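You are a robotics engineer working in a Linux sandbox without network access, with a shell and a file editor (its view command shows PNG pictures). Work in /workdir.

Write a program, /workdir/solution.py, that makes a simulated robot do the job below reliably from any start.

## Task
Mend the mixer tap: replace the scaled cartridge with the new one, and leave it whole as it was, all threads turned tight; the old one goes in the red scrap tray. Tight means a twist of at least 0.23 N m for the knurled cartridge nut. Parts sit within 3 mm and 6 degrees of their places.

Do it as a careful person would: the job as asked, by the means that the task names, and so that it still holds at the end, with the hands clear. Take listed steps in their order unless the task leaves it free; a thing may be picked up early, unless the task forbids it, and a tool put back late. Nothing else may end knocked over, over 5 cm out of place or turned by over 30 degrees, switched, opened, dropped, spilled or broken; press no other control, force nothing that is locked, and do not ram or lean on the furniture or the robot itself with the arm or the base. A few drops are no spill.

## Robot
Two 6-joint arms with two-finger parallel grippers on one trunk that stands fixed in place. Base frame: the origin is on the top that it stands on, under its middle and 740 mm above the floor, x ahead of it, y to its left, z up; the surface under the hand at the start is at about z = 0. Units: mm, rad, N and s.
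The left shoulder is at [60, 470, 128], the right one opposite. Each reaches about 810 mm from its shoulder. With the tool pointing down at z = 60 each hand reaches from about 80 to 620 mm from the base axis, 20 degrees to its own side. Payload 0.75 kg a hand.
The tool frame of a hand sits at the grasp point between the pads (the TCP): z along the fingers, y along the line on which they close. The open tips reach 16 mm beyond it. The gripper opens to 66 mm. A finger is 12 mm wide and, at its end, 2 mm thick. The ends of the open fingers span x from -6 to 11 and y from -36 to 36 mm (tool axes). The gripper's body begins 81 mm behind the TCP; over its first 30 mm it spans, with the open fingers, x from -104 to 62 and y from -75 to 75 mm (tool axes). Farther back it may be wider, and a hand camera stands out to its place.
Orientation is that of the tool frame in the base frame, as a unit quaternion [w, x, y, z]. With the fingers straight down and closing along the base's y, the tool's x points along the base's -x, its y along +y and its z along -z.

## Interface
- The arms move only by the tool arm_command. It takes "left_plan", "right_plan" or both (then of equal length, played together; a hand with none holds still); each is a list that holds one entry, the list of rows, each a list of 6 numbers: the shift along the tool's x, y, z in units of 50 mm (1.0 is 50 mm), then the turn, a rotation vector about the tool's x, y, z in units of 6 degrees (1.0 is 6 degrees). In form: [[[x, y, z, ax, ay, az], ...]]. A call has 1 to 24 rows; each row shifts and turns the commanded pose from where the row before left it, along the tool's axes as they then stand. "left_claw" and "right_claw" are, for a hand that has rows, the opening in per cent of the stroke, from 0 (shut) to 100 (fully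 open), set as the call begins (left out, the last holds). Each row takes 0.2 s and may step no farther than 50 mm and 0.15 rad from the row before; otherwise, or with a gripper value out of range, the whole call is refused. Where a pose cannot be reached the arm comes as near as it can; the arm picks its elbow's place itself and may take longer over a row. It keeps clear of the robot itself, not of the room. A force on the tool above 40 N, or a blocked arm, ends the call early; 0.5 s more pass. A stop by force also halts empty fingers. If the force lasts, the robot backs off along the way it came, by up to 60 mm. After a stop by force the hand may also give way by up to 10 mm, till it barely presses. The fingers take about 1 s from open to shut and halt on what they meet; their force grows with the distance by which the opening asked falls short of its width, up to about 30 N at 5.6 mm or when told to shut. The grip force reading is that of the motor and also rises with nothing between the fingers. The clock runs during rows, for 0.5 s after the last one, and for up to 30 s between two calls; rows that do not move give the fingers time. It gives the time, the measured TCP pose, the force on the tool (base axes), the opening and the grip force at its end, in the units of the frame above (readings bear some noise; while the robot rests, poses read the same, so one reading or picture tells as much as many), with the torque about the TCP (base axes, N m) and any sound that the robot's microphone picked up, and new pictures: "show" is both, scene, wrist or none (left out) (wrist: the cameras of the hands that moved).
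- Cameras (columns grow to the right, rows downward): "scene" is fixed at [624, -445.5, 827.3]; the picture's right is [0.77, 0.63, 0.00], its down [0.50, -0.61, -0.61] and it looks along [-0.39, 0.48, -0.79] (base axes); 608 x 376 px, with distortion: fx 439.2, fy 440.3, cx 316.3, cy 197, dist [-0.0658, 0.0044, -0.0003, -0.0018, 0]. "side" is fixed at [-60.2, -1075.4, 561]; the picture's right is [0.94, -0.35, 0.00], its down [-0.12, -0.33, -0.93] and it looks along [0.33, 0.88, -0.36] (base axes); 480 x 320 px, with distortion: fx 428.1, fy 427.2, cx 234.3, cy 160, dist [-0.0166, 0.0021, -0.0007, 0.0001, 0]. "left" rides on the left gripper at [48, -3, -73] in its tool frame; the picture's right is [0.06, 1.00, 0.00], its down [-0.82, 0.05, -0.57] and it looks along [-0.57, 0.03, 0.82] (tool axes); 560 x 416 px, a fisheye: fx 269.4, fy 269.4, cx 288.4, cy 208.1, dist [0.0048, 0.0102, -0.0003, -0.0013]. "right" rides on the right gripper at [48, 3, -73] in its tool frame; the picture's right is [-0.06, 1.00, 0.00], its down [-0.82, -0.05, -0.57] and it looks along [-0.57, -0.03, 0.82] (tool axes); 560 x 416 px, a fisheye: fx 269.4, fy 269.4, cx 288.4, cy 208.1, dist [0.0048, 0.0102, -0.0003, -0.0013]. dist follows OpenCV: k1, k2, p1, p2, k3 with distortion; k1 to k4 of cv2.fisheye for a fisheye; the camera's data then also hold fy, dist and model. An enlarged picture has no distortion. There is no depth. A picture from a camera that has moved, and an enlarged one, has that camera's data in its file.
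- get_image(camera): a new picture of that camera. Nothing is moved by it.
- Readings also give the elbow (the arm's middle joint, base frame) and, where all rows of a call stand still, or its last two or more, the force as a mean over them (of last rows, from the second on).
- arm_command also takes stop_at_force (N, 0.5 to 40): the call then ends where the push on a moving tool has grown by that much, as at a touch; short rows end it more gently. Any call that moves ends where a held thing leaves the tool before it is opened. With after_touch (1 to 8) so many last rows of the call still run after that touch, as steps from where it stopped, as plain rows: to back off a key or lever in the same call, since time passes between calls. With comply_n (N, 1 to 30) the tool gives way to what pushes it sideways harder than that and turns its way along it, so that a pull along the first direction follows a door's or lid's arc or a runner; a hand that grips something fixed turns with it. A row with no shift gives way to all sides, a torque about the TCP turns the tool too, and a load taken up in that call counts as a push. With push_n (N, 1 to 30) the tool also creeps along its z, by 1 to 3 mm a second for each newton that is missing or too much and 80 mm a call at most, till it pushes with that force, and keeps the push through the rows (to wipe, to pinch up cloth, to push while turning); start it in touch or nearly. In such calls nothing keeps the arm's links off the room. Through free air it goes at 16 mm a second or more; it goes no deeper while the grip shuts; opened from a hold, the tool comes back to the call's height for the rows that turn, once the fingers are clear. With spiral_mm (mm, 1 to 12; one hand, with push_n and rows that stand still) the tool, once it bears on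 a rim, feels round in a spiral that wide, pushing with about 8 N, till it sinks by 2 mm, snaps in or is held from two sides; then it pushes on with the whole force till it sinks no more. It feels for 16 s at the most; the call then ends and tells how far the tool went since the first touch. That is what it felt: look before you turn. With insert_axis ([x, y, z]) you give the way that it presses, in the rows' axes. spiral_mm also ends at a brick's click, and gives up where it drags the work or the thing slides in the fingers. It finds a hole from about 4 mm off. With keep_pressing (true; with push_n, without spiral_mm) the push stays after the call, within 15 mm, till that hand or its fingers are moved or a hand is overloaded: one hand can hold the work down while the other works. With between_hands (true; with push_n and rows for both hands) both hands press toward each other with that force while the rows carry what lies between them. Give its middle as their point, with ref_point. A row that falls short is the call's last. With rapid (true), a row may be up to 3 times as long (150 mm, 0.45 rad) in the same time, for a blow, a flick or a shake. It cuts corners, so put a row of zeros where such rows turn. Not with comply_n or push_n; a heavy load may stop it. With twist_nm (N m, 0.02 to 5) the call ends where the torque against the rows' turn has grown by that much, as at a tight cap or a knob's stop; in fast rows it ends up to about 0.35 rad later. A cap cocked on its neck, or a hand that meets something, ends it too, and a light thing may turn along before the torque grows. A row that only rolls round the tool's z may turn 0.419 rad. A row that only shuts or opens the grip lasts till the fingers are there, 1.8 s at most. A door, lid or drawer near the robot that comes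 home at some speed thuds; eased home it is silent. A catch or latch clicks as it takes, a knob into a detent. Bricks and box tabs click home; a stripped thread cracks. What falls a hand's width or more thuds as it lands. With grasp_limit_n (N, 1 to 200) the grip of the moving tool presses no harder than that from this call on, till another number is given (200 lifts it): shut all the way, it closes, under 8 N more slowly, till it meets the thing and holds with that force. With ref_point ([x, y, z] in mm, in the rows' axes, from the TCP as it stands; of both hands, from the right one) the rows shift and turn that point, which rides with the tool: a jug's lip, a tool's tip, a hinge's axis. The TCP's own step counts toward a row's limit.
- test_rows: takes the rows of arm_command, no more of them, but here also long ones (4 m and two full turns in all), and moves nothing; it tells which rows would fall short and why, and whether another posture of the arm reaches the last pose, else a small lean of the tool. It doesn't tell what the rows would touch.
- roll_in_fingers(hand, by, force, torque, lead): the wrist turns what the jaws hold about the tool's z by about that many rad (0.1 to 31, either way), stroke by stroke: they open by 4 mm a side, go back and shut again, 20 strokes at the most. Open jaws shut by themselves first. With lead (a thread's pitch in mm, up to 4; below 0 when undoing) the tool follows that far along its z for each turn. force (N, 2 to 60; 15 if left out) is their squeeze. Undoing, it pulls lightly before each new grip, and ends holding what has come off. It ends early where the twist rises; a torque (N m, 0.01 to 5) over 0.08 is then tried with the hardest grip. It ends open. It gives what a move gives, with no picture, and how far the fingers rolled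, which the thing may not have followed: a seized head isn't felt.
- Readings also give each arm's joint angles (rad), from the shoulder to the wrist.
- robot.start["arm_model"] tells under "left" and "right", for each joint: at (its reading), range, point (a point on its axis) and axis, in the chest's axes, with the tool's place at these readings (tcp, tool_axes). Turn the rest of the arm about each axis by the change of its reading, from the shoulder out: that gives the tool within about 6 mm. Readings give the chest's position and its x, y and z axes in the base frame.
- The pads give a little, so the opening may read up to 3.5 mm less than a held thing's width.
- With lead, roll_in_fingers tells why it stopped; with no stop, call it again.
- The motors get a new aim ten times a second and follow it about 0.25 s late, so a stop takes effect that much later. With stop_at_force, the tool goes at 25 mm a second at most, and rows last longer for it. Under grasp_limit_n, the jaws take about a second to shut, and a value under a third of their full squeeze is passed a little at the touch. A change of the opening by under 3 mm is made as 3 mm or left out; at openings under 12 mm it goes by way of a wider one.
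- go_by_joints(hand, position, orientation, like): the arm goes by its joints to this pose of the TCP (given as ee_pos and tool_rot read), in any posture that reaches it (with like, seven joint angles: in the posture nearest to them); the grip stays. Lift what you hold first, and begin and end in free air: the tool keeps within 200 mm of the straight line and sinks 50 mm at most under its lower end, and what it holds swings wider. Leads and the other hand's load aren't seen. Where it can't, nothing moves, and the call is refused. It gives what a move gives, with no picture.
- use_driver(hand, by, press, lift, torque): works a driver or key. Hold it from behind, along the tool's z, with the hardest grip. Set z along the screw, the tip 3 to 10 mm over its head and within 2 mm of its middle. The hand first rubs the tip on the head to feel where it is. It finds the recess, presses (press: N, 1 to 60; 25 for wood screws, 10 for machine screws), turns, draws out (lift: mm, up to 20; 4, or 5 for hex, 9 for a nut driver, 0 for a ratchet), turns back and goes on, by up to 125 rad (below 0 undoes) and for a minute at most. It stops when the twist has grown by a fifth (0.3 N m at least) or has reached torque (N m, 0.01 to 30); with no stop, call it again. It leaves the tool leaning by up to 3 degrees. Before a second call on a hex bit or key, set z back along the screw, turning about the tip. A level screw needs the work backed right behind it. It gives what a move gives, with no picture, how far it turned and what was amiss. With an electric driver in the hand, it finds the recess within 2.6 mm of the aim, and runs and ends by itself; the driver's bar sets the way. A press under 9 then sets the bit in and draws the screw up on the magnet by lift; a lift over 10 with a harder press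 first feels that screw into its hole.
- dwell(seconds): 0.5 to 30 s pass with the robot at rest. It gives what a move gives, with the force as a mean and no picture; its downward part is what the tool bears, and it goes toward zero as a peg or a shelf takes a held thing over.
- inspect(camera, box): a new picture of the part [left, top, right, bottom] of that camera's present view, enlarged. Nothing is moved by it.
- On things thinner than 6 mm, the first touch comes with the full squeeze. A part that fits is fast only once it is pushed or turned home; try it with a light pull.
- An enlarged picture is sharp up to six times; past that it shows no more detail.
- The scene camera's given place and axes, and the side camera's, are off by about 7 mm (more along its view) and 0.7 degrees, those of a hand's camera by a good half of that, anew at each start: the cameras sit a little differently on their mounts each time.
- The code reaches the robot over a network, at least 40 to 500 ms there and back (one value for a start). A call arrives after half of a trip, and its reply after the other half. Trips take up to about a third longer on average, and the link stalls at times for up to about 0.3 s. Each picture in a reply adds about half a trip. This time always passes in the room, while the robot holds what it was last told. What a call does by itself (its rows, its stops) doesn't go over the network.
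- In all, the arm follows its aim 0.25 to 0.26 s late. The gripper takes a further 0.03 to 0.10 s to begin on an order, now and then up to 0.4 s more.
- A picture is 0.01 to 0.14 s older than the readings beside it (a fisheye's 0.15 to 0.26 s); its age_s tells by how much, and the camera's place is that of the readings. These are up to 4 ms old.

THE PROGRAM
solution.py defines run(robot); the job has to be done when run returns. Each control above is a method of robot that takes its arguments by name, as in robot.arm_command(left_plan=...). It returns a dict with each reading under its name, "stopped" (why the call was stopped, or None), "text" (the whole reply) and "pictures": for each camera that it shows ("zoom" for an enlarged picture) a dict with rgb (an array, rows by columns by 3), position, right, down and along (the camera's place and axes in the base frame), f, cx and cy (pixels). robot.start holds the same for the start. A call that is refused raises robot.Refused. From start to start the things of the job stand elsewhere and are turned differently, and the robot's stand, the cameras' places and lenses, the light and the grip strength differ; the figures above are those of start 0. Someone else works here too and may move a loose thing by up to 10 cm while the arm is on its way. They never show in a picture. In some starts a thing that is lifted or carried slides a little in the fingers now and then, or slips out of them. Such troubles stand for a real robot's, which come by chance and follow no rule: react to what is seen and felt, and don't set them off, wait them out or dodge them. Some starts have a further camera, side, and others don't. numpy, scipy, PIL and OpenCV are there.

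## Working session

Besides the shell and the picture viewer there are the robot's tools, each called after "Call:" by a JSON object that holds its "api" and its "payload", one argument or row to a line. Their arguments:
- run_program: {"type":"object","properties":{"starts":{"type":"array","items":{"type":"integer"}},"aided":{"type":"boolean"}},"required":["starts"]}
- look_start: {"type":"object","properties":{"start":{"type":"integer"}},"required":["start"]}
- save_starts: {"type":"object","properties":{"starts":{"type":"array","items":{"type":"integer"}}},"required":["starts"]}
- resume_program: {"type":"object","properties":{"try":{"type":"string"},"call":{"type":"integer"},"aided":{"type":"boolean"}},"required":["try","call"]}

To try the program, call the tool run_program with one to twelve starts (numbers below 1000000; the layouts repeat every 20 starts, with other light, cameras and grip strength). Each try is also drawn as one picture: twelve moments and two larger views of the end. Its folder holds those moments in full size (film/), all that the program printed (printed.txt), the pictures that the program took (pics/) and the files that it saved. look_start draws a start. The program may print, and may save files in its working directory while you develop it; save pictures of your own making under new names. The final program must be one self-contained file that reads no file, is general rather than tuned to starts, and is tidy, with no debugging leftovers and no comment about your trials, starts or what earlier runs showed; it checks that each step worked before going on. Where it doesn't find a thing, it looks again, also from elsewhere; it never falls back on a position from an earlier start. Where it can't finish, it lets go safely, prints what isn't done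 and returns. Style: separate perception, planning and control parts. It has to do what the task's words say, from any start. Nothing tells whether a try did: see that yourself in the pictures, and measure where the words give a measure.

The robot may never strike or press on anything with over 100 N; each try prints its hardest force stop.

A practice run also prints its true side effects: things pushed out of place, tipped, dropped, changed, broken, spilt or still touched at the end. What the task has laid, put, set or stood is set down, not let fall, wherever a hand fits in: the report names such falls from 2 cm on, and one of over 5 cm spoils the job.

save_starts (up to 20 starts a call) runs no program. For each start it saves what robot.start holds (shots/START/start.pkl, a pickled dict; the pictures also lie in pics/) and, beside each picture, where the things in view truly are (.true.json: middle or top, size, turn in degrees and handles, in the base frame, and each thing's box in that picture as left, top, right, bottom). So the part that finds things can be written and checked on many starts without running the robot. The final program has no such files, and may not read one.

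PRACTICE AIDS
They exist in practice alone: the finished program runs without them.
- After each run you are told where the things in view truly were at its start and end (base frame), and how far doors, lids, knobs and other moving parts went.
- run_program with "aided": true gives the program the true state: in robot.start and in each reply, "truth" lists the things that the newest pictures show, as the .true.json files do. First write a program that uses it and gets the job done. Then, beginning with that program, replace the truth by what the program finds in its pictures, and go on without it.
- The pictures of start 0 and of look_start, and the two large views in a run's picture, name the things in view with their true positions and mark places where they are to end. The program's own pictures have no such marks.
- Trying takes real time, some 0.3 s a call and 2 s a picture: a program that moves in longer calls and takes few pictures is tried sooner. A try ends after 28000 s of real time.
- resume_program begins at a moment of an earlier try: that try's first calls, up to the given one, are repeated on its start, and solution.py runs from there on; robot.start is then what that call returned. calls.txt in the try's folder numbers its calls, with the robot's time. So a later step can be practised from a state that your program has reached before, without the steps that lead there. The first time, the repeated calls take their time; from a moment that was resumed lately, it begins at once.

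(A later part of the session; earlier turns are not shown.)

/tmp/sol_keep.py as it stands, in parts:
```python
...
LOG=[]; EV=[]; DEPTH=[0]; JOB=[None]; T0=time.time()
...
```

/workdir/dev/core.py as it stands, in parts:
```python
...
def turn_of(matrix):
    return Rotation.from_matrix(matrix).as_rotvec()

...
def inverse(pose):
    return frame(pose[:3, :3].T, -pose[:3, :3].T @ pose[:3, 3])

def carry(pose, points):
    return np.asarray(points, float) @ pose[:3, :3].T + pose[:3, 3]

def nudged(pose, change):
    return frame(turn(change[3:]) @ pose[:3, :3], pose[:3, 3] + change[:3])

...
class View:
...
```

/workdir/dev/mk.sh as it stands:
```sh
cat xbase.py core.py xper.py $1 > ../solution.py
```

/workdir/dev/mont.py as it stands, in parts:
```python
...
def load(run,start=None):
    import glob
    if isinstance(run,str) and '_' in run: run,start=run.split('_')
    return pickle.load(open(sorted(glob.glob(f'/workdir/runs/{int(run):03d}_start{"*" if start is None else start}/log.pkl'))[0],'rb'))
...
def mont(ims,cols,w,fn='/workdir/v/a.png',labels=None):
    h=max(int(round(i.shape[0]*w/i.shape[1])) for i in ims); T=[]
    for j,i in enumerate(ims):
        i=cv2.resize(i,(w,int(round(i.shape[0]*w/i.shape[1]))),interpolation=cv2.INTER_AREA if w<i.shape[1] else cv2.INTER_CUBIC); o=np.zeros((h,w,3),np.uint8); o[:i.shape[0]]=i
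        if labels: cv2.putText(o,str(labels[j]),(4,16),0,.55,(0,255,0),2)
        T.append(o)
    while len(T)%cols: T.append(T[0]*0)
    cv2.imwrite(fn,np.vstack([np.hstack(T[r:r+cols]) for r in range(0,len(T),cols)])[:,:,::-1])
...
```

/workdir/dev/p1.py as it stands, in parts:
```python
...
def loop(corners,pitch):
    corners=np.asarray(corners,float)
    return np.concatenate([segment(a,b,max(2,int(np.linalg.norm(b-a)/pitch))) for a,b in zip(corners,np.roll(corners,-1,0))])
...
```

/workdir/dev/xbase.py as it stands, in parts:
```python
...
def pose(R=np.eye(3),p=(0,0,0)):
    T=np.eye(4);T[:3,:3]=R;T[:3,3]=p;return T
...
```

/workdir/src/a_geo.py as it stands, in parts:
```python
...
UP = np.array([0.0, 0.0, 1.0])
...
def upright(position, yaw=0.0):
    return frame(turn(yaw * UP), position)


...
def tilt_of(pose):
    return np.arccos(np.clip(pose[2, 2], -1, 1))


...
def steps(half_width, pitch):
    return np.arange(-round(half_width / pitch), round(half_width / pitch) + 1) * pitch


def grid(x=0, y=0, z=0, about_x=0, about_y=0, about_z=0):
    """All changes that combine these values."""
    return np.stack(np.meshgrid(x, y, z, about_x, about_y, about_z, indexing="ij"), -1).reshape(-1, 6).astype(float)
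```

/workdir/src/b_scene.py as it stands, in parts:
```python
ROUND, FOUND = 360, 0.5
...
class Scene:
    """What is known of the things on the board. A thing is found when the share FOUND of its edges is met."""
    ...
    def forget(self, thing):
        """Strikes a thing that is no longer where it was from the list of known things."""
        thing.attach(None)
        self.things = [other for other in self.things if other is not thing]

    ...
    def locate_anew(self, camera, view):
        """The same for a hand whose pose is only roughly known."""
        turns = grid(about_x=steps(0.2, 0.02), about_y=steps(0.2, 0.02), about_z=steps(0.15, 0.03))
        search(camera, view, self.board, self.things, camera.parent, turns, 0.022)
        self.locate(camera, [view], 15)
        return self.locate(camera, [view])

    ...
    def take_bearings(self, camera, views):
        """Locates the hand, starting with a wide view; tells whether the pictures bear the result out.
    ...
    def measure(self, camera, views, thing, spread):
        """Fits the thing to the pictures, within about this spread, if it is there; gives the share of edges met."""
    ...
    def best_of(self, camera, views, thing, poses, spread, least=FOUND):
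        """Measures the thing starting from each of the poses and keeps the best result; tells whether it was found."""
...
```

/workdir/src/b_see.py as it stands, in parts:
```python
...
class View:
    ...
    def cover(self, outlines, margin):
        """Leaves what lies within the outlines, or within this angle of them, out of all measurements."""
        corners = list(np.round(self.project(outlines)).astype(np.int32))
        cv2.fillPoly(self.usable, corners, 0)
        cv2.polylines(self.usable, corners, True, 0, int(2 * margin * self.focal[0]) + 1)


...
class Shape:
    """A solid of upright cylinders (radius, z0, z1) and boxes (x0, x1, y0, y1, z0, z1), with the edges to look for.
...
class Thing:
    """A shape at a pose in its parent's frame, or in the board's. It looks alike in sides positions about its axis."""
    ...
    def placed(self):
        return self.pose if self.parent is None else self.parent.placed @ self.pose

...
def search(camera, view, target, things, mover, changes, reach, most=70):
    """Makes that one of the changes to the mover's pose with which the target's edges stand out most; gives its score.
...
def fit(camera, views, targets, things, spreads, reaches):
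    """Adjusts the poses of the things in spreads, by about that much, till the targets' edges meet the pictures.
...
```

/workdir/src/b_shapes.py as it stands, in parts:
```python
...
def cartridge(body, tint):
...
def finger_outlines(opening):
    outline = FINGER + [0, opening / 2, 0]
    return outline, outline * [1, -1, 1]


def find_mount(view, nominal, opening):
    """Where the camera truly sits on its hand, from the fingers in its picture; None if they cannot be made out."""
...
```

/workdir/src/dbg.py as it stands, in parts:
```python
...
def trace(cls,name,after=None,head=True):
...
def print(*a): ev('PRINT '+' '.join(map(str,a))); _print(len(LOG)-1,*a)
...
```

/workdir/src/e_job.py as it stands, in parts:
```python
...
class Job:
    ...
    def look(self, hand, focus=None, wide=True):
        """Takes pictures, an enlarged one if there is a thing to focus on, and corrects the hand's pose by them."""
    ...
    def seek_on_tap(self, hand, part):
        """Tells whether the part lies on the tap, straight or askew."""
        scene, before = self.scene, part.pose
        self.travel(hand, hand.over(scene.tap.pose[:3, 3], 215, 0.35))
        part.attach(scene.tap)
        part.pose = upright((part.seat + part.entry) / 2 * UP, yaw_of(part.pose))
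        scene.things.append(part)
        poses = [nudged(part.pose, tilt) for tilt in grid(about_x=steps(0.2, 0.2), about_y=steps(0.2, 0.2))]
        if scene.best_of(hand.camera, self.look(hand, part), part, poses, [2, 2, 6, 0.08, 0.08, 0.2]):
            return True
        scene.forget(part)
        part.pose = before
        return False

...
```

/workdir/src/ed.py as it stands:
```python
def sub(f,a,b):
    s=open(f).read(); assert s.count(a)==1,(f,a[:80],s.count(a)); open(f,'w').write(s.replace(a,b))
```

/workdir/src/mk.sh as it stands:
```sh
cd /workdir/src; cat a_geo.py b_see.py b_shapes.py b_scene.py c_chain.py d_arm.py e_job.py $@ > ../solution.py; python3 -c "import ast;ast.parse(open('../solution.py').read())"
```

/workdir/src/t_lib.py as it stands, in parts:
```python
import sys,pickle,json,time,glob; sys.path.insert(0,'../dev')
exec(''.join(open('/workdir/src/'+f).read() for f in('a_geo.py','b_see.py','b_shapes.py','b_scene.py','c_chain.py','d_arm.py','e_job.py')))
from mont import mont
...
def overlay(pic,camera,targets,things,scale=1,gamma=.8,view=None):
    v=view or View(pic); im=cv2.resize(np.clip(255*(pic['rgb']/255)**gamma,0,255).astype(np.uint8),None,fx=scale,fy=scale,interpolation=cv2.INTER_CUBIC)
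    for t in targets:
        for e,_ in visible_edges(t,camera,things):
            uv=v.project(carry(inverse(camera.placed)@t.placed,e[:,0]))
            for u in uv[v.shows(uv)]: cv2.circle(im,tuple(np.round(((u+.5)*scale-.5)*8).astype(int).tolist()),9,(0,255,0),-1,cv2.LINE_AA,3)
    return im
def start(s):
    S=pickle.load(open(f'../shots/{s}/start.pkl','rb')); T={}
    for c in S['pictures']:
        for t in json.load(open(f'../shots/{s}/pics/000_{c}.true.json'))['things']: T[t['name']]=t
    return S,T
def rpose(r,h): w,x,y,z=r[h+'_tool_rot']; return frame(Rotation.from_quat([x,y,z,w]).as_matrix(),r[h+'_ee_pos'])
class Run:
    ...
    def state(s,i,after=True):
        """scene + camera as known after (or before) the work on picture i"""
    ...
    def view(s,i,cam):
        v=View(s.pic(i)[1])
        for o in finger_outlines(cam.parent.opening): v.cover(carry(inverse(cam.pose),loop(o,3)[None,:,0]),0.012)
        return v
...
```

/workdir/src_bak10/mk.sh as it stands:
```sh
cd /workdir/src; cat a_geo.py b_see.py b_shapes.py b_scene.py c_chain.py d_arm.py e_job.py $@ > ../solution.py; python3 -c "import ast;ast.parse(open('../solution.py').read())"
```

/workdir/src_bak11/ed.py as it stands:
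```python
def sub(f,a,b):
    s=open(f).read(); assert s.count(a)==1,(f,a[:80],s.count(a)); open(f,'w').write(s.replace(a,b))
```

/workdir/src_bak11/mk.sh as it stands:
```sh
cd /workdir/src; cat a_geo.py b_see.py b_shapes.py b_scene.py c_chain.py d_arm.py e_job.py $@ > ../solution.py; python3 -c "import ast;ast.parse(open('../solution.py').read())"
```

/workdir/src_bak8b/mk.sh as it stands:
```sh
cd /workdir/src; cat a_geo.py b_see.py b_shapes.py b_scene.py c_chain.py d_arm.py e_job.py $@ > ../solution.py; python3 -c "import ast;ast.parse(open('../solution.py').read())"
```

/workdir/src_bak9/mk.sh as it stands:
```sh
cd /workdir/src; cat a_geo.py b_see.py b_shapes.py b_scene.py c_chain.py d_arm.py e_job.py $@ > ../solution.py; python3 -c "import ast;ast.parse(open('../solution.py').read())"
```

```bash
cd /workdir/src; cat > t_tap.py <<'EOF'
from t_lib import *
import re,copy
def pic(run,name):
    P='/workdir/runs/%s/pics/%s'%(run,name); j=json.load(open(P+'.json')); j['rgb']=cv2.imread(P+'.png')[...,::-1].copy(); return j
def clean_case(run,wide,zoom,tap,opening=66):
    side=wide.split('_')[1]; W,Z=pic(run,wide),pic(run,zoom); S0=pickle.load(open('../shots/0/start.pkl','rb'))
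    lens=View(pic(run,'000_'+side)); mount=inverse(rpose(S0,side))@View(S0['pictures'][side]).pose
    mount=find_mount(lens,mount,66)
    base=upright([-tap[0],-tap[1],0]); hand=Thing('hand',Shape(),base@View(W).pose@inverse(mount)); hand.opening=opening
    cam=Thing('camera',Shape(),mount,hand); sc=Scene()
    for p in (sc.lever,sc.cover,sc.nut): sc.forget(p)
    V=[View(W),View(Z)]
    for v in V:
        for o in finger_outlines(opening): v.cover(carry(inverse(cam.pose),loop(o,3)[None,:,0]),0.012)
    sc.locate_anew(cam,V[0]); sc.take_bearings(cam,V)
    return sc,cam,V,sc.nut,Z
def cases():
    out=[]
    for run,tap,ps in (('080_start264',(270,-20),[('232_right','233_zoom'),('238_right','239_zoom')]),('080_start256',(320,30),[('331_left','332_zoom'),('336_left','337_zoom'),('350_left','351_zoom')])):
        for w,z in ps: out.append((run[-3:]+':'+z[:3],*clean_case(run,w,z,tap)))
    for n in '53_115 53_121 53_122 53_128 55_139 58_153 62_178 63_198 65_205 74_226'.split():
        R=Run(n); seen=0
        for i,t,S in R.EV:
            m=re.match(r'\s*seek_on_tap\((\w+) hand,(.*)\)',t)
            if not m or seen>=2: continue
            seen+=1; j=next(k for k in range(i+1,len(R.LOG)) if R.LOG[k][0]=='inspect')
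            sc,cam=R.state(j,False); part=sc.N[m.group(2)]
            if part in sc.things: sc.forget(part)
            V=[R.view(j-1,cam),R.view(j,cam)]; sc.take_bearings(cam,V); out.append((n+':%d'%j,sc,cam,V,part,R.pic(j)[1]))
    return out
if __name__=='__main__':
    C=cases(); pickle.dump([(c[0],) for c in C],open('/tmp/x.pkl','wb')); ims=[]; L=[]
    for name,sc,cam,V,part,Z in C:
        part.parent=sc.tap; sc.things.append(part); h0=cam.parent.pose; res=[]; t0=time.time()
        for z in ((part.seat+part.entry)/2,part.entry+12):
            best=(0,np.eye(4),h0)
            for tilt in grid(about_x=steps(0.25,0.25),about_y=steps(0.25,0.25)):
                cam.parent.pose=h0; part.pose=nudged(upright(z*UP),tilt)
                s=sc.measure(cam,V,part,[2.5,2.5,5,.08,.08,.2])
                if s>best[0]: best=(s,part.pose,cam.parent.pose)
            res.append(best)
        print(name,part.name,' '.join('%.2f %s t%.0f |'%(s,P[:3,3].round(),np.degrees(tilt_of(P))) for s,P,_ in res),'%.0fs'%(time.time()-t0),flush=True)
        s,part.pose,cam.parent.pose=max(res,key=lambda r:r[0]); ims.append(overlay(Z,cam,[part],sc.things,260/Z['rgb'].shape[1],view=V[1])); L.append('%s %.2f'%(name,s))
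    mont(ims,6,260,labels=L)
EOF
python3 t_tap.py
```

```text
264:233 nut 0.53 [ -4.  -1. 111.] t19 | 0.55 [  1.  -4. 120.] t20 | 2s
264:239 nut 0.52 [ -4.  -3. 111.] t15 | 0.49 [  0.   0. 132.] t20 | 2s
256:332 nut 0.69 [ -5.   8. 105.] t3 | 0.44 [  0.   0. 132.] t14 | 2s
256:337 nut 0.68 [ -3.   0. 106.] t17 | 0.46 [  0.   0. 132.] t14 | 2s
256:351 nut 0.65 [ -3.   0. 107.] t20 | 0.42 [  0.   0. 132.] t14 | 2s
53_115:409 nut 0.88 [  1.   0. 115.] t10 | 0.88 [  1.   0. 115.] t10 | 3s
53_121:335 nut 0.88 [ -1.   0. 115.] t10 | 0.89 [ -1.   0. 115.] t10 | 3s
53_122:359 nut 0.82 [ -1.  -1. 116.] t10 | 0.83 [ -1.  -1. 116.] t10 | 3s
53_128:340 nut 0.89 [ -0.  -0. 115.] t11 | 0.89 [ -0.  -0. 115.] t11 | 3s
55_139:28 lever 0.86 [  1.  -0. 146.] t1 | 0.47 [  0.   0. 171.] t20 | 4s
58_153:286 new cartridge 0.82 [ -0.  -0. 102.] t1 | 0.50 [  0.   0. 129.] t14 | 3s
62_178:26 lever 0.62 [  1.   7. 142.] t2 | 0.26 [  0.   0. 171.] t14 | 4s
62_178:35 lever 0.77 [ -0.   0. 146.] t0 | 0.39 [  0.   0. 171.] t0 | 4s
63_198:190 nut 0.82 [  0.  -0. 113.] t0 | 0.52 [ -2.  -2. 122.] t13 | 3s
65_205:72 lever 0.35 [  0.   0. 152.] t14 | 0.29 [  0.   0. 171.] t20 | 4s
65_205:79 lever 0.39 [  0.   0. 152.] t14 | 0.21 [  0.   0. 171.] t20 | 4s
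74_226:62 lever 0.41 [  0.   0. 152.] t0 | 0.24 [  0.   0. 171.] t14 | 4s
74_226:69 lever 0.35 [  0.   0. 152.] t14 | 0.24 [  0.   0. 171.] t20 | 4s
```

View /workdir/v/a.png

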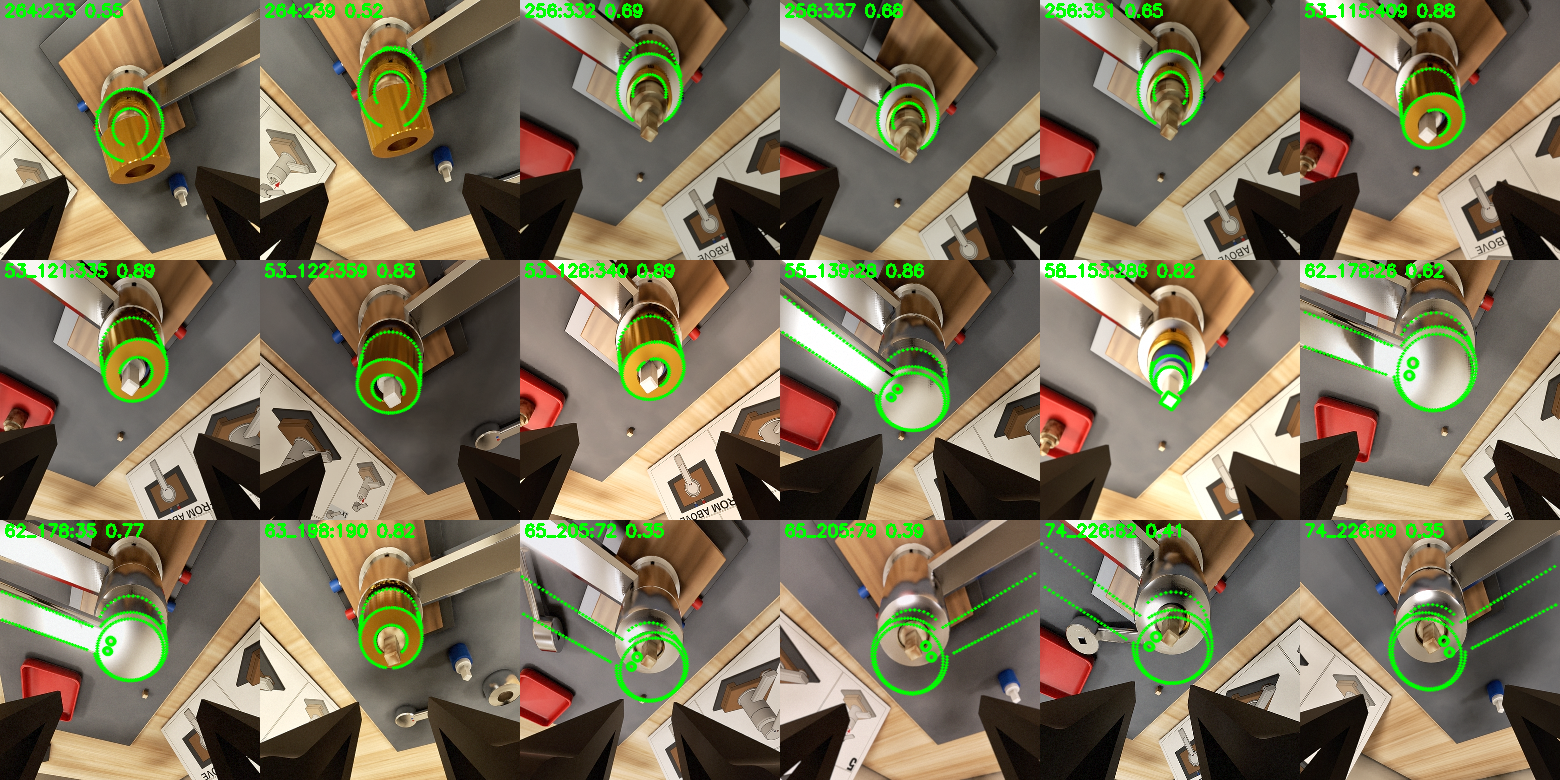

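```bash
cd /workdir/src; cat > t60.py <<'EOF'
from t_tap import *
C=cases(); ims=[]; L=[]
for name,sc,cam,V,part,Z in C:
    if not (name[:3] in('264','256') or name in('65_205:79','74_226:62','63_198:190','58_153:286')): continue
    part.parent=sc.tap; sc.things.append(part); h0=cam.parent.pose; res=[]; t0=time.time()
    for tilt in grid(z=part.entry+12,about_x=steps(0.5,0.25),about_y=steps(0.5,0.25)):
        cam.parent.pose=h0; part.pose=nudged(np.eye(4),tilt)
        s=sc.measure(cam,V,part,[2,2,4,.1,.1,.2]); res.append((s,part.pose,cam.parent.pose))
    res.sort(key=lambda r:-r[0])
    print(name,part.name,' '.join('%.2f %s t%.0f |'%(s,P[:3,3].round(),np.degrees(tilt_of(P))) for s,P,_ in res[:3]),'%.0fs'%(time.time()-t0),flush=True)
    s,part.pose,cam.parent.pose=res[0]; ims.append(overlay(Z,cam,[part],sc.things,300/Z['rgb'].shape[1],view=V[1])); L.append('%s %.2f'%(name,s))
mont(ims[:3],3,300,labels=L[:3])
import collections; D=collections.defaultdict(list)
for f in glob.glob('../runs/07[3-9]*/trace.txt'):
    for l in open(f):
        m=re.search(r'measure (.*?) (\d\.\d\d) \[\s*(\S+)\s+(\S+)\s+([\d.]+)',l)
        if m and 'inhand' not in l and float(m.group(5))>95 and float(m.group(2))>=.5: D[m.group(1)].append(float(m.group(2)))
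for k,v in D.items(): print(k,len(v),np.percentile(v,[1,5,25,50]))
EOF
python3 t60.py
```

```text
264:233 nut 0.50 [  4.   2. 122.] t13 | 0.48 [  0.   0. 132.] t29 | 0.45 [  0.   0. 132.] t41 | 3s
264:239 nut 0.49 [  0.   0. 132.] t29 | 0.49 [  0.   0. 132.] t14 | 0.45 [  0.   0. 132.] t41 | 3s
256:332 nut 0.42 [  0.   0. 132.] t41 | 0.39 [  0.   0. 132.] t32 | 0.39 [  0.   0. 132.] t14 | 3s
256:337 nut 0.46 [  0.   0. 132.] t14 | 0.44 [  0.   0. 132.] t20 | 0.42 [  0.   0. 132.] t0 | 3s
256:351 nut 0.41 [  0.   0. 132.] t41 | 0.40 [  0.   0. 132.] t32 | 0.38 [  0.   0. 132.] t14 | 3s
58_153:286 new cartridge 0.44 [  0.   0. 129.] t20 | 0.37 [  0.   0. 129.] t41 | 0.35 [  0.   0. 129.] t32 | 4s
63_198:190 nut 0.60 [  0.  -4. 117.] t4 | 0.51 [ -2.  -2. 121.] t13 | 0.50 [  0.   0. 132.] t20 | 3s
65_205:79 lever 0.21 [  0.   0. 171.] t32 | 0.21 [  0.   0. 171.] t32 | 0.20 [  0.   0. 171.] t20 | 5s
74_226:62 lever 0.26 [  0.   0. 171.] t29 | 0.24 [  0.   0. 171.] t32 | 0.22 [  0.   0. 171.] t41 | 5s
lever 151 [0.68 0.71 0.78 0.82]
cover 75 [0.71 0.76 0.8  0.83]
nut 400 [0.65 0.72 0.81 0.85]
old cartridge 50 [0.55 0.65 0.76 0.8 ]
new cartridge 50 [0.76 0.83 0.86 0.92]
```

View /workdir/v/a.png

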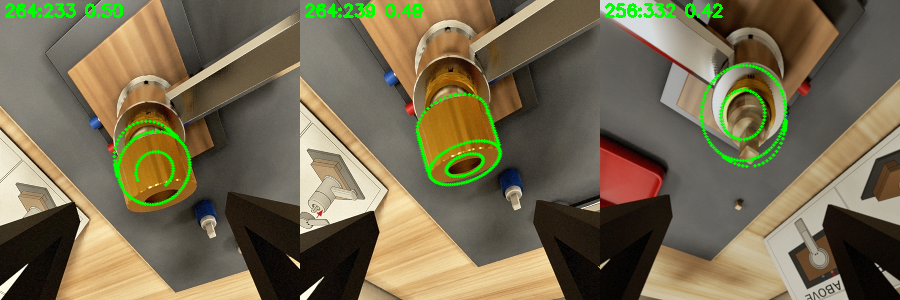

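```bash
cd /workdir/src; cat > t61.py <<'EOF'
from t_tap import *
import t_tap
ims=[]; L=[]
for w,z in [('232_right','233_zoom'),('238_right','239_zoom')]:
    sc,cam,V,part,Z=clean_case('080_start264',w,z,(270,-20)); part.parent=sc.tap; sc.things.append(part); h0=cam.parent.pose
    P0=nudged(np.eye(4),np.array([0,0,132,-.5,0,0.])); mm=1/np.linalg.norm(P0[:3,3]-cam.placed[:3,3])
    def show(l): ims.append(overlay(Z,cam,[part],sc.things,300/Z['rgb'].shape[1],view=V[1])); L.append(l); print(l,part.pose[:3,3],np.degrees(turn_of(part.pose[:3,:3])))
    part.pose=P0; show('start')
    sp=np.array([2,2,4,.1,.1,0])
    search(cam,V[-1],part,sc.things,part,grid(*(steps(2.5*d,1) for d in sp[:3])),.8*mm,140); show('search')
    r=fit(cam,V,[part],sc.things,{part:sp},np.array([2.5,1.5,1,.6,.5])*mm)[part]; show('fit %.2f'%r[0])
    part.pose=P0; r=fit(cam,V,[part],sc.things,{part:sp},np.array([4,2.5,1.5,1,.6,.5])*mm)[part]; show('fit only %.2f'%r[0])
mont(ims,4,300,labels=L)
EOF
python3 t61.py; sed -n '/^def visible_edges/,/^def across/p' b_see.py
```

```text
start [  0.   0. 132.] [-28.65   0.     0.  ]
search [ -1.  -3. 134.] [-28.65   0.     0.  ]
fit 0.46 [ -0.48  -2.17 132.08] [-29.87   0.57   0.15]
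fit only 0.82 [ -0.97  -2.53 134.15] [-37.56   3.69   0.94]
start [  0.   0. 132.] [-28.65   0.     0.  ]
search [ -1.  -3. 134.] [-28.65   0.     0.  ]
fit 0.50 [ -0.45  -2.11 132.1 ] [-30.28  -0.07  -0.02]
fit only 0.82 [ -1.01  -2.41 134.2 ] [-37.61   3.64   0.93]
def visible_edges(thing, camera, things):
    """The thing's edges, in its own frame, without the stretches that are hidden from the camera."""
    eye, placed = camera.placed[:3, 3], thing.placed
    edges = thing.shape.edges_from(carry(inverse(placed), eye))
    points = carry(placed, np.concatenate([edge[:, 0] for edge, _ in edges]))
    seen = np.ones(len(points), bool)
    for other in things:
        inward = inverse(other.placed)
        margin = -0.25 if other is thing or other is thing.parent else 0.0 if other.parent is thing else 1.0
        seen &= ~other.shape.hides(carry(inward, points), carry(inward, eye), margin)
    parts = np.split(seen, np.cumsum([len(edge) for edge, _ in edges])[:-1])
    return [(edge[part], test) for (edge, test), part in zip(edges, parts) if part.any()]


def across_and_along(pixels):
```

View /workdir/v/a.png

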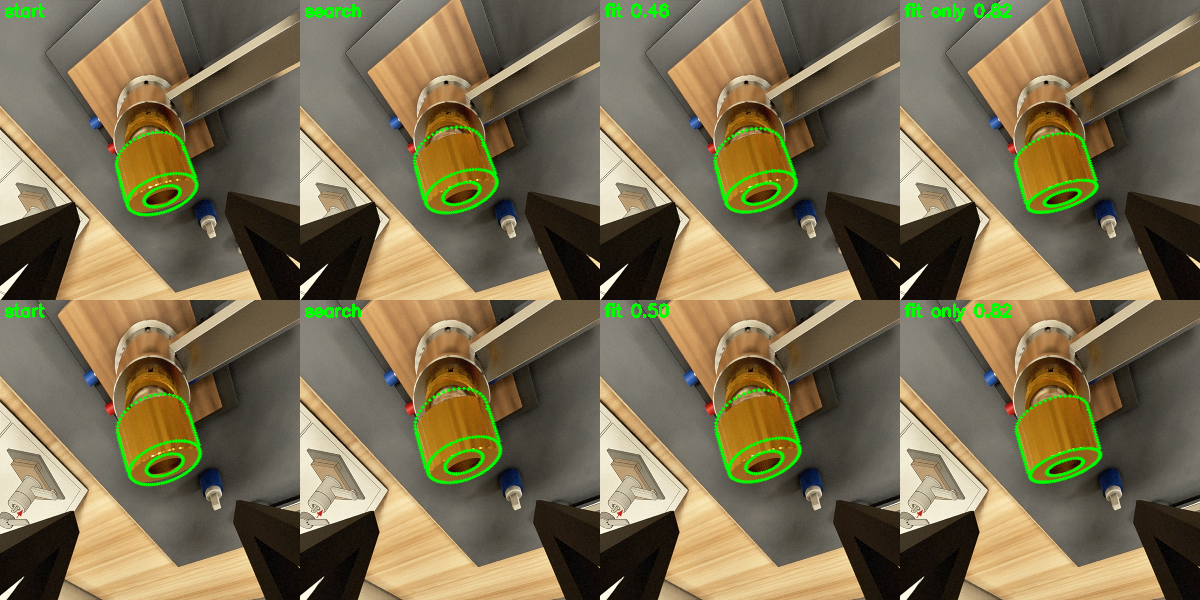

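```bash
cd /workdir/src; python3 - <<'EOF'
from ed import sub
sub('e_job.py','''        """Tells whether the part lies on the tap, straight or askew."""
        scene, before = self.scene, part.pose
''','''        scene, before = self.scene, part.pose
''')
sub('e_job.py','''        poses = [nudged(part.pose, tilt) for tilt in grid(about_x=steps(0.2, 0.2), about_y=steps(0.2, 0.2))]
        if scene.best_of(hand.camera, self.look(hand, part), part, poses, [2, 2, 6, 0.08, 0.08, 0.2]):
''','''        if scene.recognise_on_tap(hand.camera, self.look(hand, part), part):
''')
open('b_scene.py','a').write('''
    def recognise_on_tap(self, camera, views, part):
        """Tells whether the part is on the tap: about in its place, or perched askew on the cartridge."""
        seated = grid(about_x=steps(0.2, 0.2), about_y=steps(0.2, 0.2))
        perched = grid(z=part.entry + 12 - part.pose[2, 3], about_x=steps(0.75, 0.15), about_y=steps(0.75, 0.15))
        poses = nudged(part.pose, np.r_[seated, perched[np.linalg.norm(perched[:, 3:], axis=1) < 0.8]])
        if not self.best_of(camera, views, part, poses, [2, 2, 6, 0.08, 0.08, 0.2], FOUND + 0.12):
            return False
        lowest = part.pose[2, 3] - part.radius * np.sin(tilt_of(part.pose))
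        return lowest > part.seat - 3 and np.hypot(*part.pose[:2, 3]) < 4 + (lowest - part.seat) / 3
''')
EOF
tail -16 b_scene.py | head -8
cat > t62.py <<'EOF'
from t_tap import *
for name,sc,cam,V,part,Z in cases():
    part.parent=sc.tap; sc.things.append(part); part.pose=upright((part.seat+part.entry)/2*UP); t0=time.time(); S=[]; m=sc.measure
    sc.measure=lambda *a:(S.append(m(*a)),S[-1])[1]
    r=sc.recognise_on_tap(cam,V,part)
    print(name,part.name,r,'%.2f/%.2f'%(max(S[:9]),max(S[9:])),part.pose[:3,3].round(),'t%.0f'%np.degrees(tilt_of(part.pose)),'%.0fs'%(time.time()-t0),flush=True)
EOF
python3 t62.py
```

```text
        afar = isinstance(thing, Part) and distance > 320  # a part that looks small matches stray edges more easily
        if self.best_of(camera, [view], thing, poses, [2, 2, 0, 0, 0, 2], FOUND + (0.3 if afar else 0.1)):
            return True
        self.forget(thing)
        thing.pose = before
        return False

    def recognise_on_tap(self, camera, views, part):
264:233 nut True 0.56/0.84 [ -1.  -3. 134.] t38 13s
264:239 nut True 0.53/0.83 [ -1.  -3. 134.] t38 12s
256:332 nut False 0.59/0.63 [ -4.   2. 111.] t18 12s
256:337 nut False 0.63/0.54 [ -4.   3. 105.] t11 12s
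256:351 nut False 0.58/0.53 [  0.   0. 114.] t0 12s
53_115:409 nut True 0.88/0.88 [  1.  -0. 115.] t9 15s
53_121:335 nut True 0.89/0.89 [ -1.   0. 115.] t10 14s
53_122:359 nut True 0.82/0.81 [ -1.  -1. 116.] t10 14s
53_128:340 nut True 0.89/0.90 [ -0.  -0. 115.] t11 14s
55_139:28 lever True 0.84/0.61 [  0.   0. 146.] t0 20s
58_153:286 new cartridge True 0.81/0.80 [ -0.  -0. 102.] t1 15s
62_178:26 lever False 0.60/0.38 [  0.   0. 152.] t0 20s
62_178:35 lever True 0.77/0.60 [ -0.   0. 146.] t0 20s
63_198:190 nut True 0.82/0.82 [  0.  -0. 113.] t0 15s
65_205:72 lever False 0.32/0.39 [  0.   0. 152.] t0 21s
65_205:79 lever False 0.39/0.27 [  0.   0. 152.] t0 21s
74_226:62 lever False 0.41/0.31 [  0.   0. 152.] t0 21s
74_226:69 lever False 0.41/0.31 [  0.   0. 152.] t0 21s
```

```bash
cd /workdir/src; sed -i 's/FOUND + 0.12)/FOUND + 0.15)/' b_scene.py; cat > rs.py <<'EOF'

_sinit=Scene.__init__
def sinit(s):
    _sinit(s)
    for p,at in ((s.lever,[-40,240,9]),(s.cover,[60,-240,9]),(s.nut,[0,0,150])): s.forget(p); p.pose=upright(at)
Scene.__init__=sinit
_run2=run
def run(robot):
    S=dict(robot.start); z=[[[0]*6]*6]
    robot.arm_command(left_plan=z,right_plan=z,left_claw=100,right_claw=100)
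    for side,pos in (("right",[312,-165,293]),("left",[265,114,293])): robot.go_by_joints(hand=side,position=pos,orientation=[0,0,1,0])
    S.update(robot.arm_command(left_plan=z,right_plan=z,show="both"))
    class W:
        start=S; Refused=robot.Refused
        def __getattr__(s,n): return getattr(robot,n)
    _run2(W())
EOF
sh mk.sh dbg.py rs.py
```

```text
(no output)
```

Call:
{"api": "resume_program", "payload": {
  "try": "080_start264",
  "call": 199
}}

```text
start 264: the program ran to its end; ended at 1013 s after 428 calls; force stops 0; side effects: none; picture: runs/081_start264/film.png
truly, at the start (base frame, mm): new cartridge middle [268.0, 127.0, 38.0], turned -179.0 degrees; cartridge cover middle [270.0, -20.0, 124.0], turned -90.0 degrees; mixer lever middle [241.0, -20.0, 156.0], turned -90.0 degrees; mixer scrap top [205.0, -225.0, 13.0], turned -90.0 degrees; basin mixer tap middle [242.0, -20.0, 63.0], turned -90.0 degrees; red scrap tray middle [205.0, -225.0, 20.0], turned -90.0 degrees; grey work board middle [260.0, -20.0, 11.0], turned -90.0 degrees; tap leaflet middle [515.0, -146.0, 133.0], turned -91.0 degrees
truly, at the end (base frame, mm): new cartridge middle [270.0, -21.0, 130.0], turned 89.0 degrees; cartridge cover middle [270.0, -20.0, 124.0], turned -86.0 degrees; knurled cartridge nut middle [270.0, -21.0, 121.0], turned -121.0 degrees; mixer lever middle [241.0, -21.0, 156.0], turned -90.0 degrees; scaled cartridge middle [204.0, -226.0, 42.0], turned -30.0 degrees; mixer scrap top [205.0, -225.0, 13.0], turned -90.0 degrees; red scrap tray middle [205.0, -225.0, 20.0], turned -90.0 degrees; tap leaflet middle [515.0, -146.0, 133.0], turned -91.0 degrees
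421 The tap is mended.
calls 425 pics 87 clock 1013.0 real 1609 cpu 82
```

```bash
cd /workdir/src; sh mk.sh; d=$(ls -d ../runs/081*); i=$(grep -m1 seek_on_tap $d/trace.txt | cut -d' ' -f1); awk -v i=$i '$1>=i && $1<=i+50' $d/trace.txt | grep -v "locate" | awk '!/measure/ || c[$1]++<1' | cut -c1-190 | head -40
```

```text
48   measure cover 0.93 [  57.7 -240.8    9. ] y-0 t0.0 d[ 0.7 -0.8  0.   0.   0.  -0. ]
48   recognise(camera,cover) [  57. -252.   25.] True
48 seek_on_tap(right hand,nut)
49   travel(right hand,[  0.7  -0.1 215. ]) miss [-0.3  1.3  5.7  1.1  0.4 -0.1] q [ 1.16  0.27  1.32 -0.1   1.24  0.05]
52   take_bearings(camera) bearings True [  0.7  -1.1 209.4] tap [ 0.4 -0.4  0. ] y0 t0.0
52   measure nut 0.40 [  0.4  -0.4 114. ] y0 t16.2 d[0. 0. 0. 0. 0. 0.]
52 move(nut)
52   pick(nut)
52     approach(left hand,nut,w39 z[ 0.   0.4 -0.9])
56       travel(left hand,[  0.8  12.  217.1],64.4) miss [-1.9  1.2  1.3 -0.3  0.8  0. ] q [1.11 0.46 1.   0.07 1.49 2.56]
59       take_bearings(camera) bearings True [  2.    9.3 214.6] tap [ 0.2 -0.6  0. ] y0 t0.0
59       measure nut 0.84 [ -0.7  -2.7 133.9] y-3 t37.6 d[ 0.1  0.4 -0.2  0.2 -0.1  0.2]
63       creep [  0.6  12.1 172. ] True: 3.0/43/1.1 1.1/26/1.3 1.4/3/1.9 0.1/2/1.9 2.0/-2/1.5
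65       measure nut 0.91 [ -0.7  -2.6 133.9] y-3 t37.9 d[-0.1  0.1 -0.1 -0.2 -0.   0.1]
69       creep [  0.5  12.3 153.8] True: 2.4/16/1.6 1.1/13/1.2 0.4/5/1.4 1.2/-1/1.4 0.6/-1/1.6
70     set_fingers(0) -> 40.0 at [  0.5  12.3 153.3]
73     creep [ -0.7  -2.6 139.9] True: 0.0/-6/0.0 1.4/-3/0.6 0.3/-3/0.4 0.3/-0/0.4
79     creep [ -0.7  -2.6 196.9] True: 0.3/-57/0.4 0.6/-49/0.4 0.5/-40/0.5 0.7/-27/0.4 0.8/-19/0.7 0.9/-7/0.5 0.5/1/0.3
82   travel(left hand,[-100.   140.1   88.6]) miss [-1.8  0.9  1.2 -0.2  0.2 -0.2] q [ 1.2  -0.03  2.16  0.12  0.71 -0.54]
85   take_bearings(camera) bearings True [-99.6 139.2  87.2] tap [ 0.9 -0.6  0. ] y-0 t0.0
85   measure nut 0.95 [-99.2 139.   62. ] y-180 t0.6 d[ 0.   0.2  0.6 -0.2 -0.4  0. ] inhand [3.4 0.1 9. ]
87   creep [-100.  140.   23.] True: 1.3/39/0.6 1.0/15/0.3 1.2/0/0.6
90   creep [-100.   140.     8.5] True: 1.2/15/0.6 0.6/9/0.3 0.6/3/0.5 1.4/0/0.5
91   set_fingers(64.4) -> 64.5 at [-100.1  140.3   33.5]
93   creep [-100.1  140.3   51.5] True: 0.0/-18/0.0 1.3/-9/0.7 1.5/-0/1.8
94   creep [-98.7 139.7  88.5] True: 0.0/-37/0.0 5.1/-1/0.4
96   measure nut 0.86 [-100.7  140.1    9. ] y180 t0.0 d[-0.7  0.1  0.   0.   0.  -0. ]
96 move(old cartridge)
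96   pick(old cartridge)
96     approach(right hand,old cartridge,w7 z[ 0.  0. -1.])
```

```bash
cd /workdir/src; sh mk.sh; cp ../solution.py ../final_v12.py; rm -rf ../src_bak12; cp -r . ../src_bak12; cd ..; md5sum solution.py final_v12.py; wc -l solution.py; awk 'length>120' solution.py | wc -l; grep -n -i "truth\|pickle\|open(\|debug\|trial" solution.py; diff final_v11.py final_v12.py
```

```text
0a9ae6f2ff64dc85a8769589b55430a5  solution.py
0a9ae6f2ff64dc85a8769589b55430a5  final_v12.py
1656 solution.py
0
701a702,711
>     def recognise_on_tap(self, camera, views, part):
>         """Tells whether the part is on the tap: about in its place, or perched askew on the cartridge."""
>         seated = grid(about_x=steps(0.2, 0.2), about_y=steps(0.2, 0.2))
>         perched = grid(z=part.entry + 12 - part.pose[2, 3], about_x=steps(0.75, 0.15), about_y=steps(0.75, 0.15))
>         poses = nudged(part.pose, np.r_[seated, perched[np.linalg.norm(perched[:, 3:], axis=1) < 0.8]])
>         if not self.best_of(camera, views, part, poses, [2, 2, 6, 0.08, 0.08, 0.2], FOUND + 0.15):
>             return False
>         lowest = part.pose[2, 3] - part.radius * np.sin(tilt_of(part.pose))
>         return lowest > part.seat - 3 and np.hypot(*part.pose[:2, 3]) < 4 + (lowest - part.seat) / 3
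> 
1238d1247
<         """Tells whether the part lies on the tap, straight or askew."""
1244,1245c1253
<         poses = [nudged(part.pose, tilt) for tilt in grid(about_x=steps(0.2, 0.2), about_y=steps(0.2, 0.2))]
<         if scene.best_of(hand.camera, self.look(hand, part), part, poses, [2, 2, 6, 0.08, 0.08, 0.2]):
---
>         if scene.recognise_on_tap(hand.camera, self.look(hand, part), part):
```

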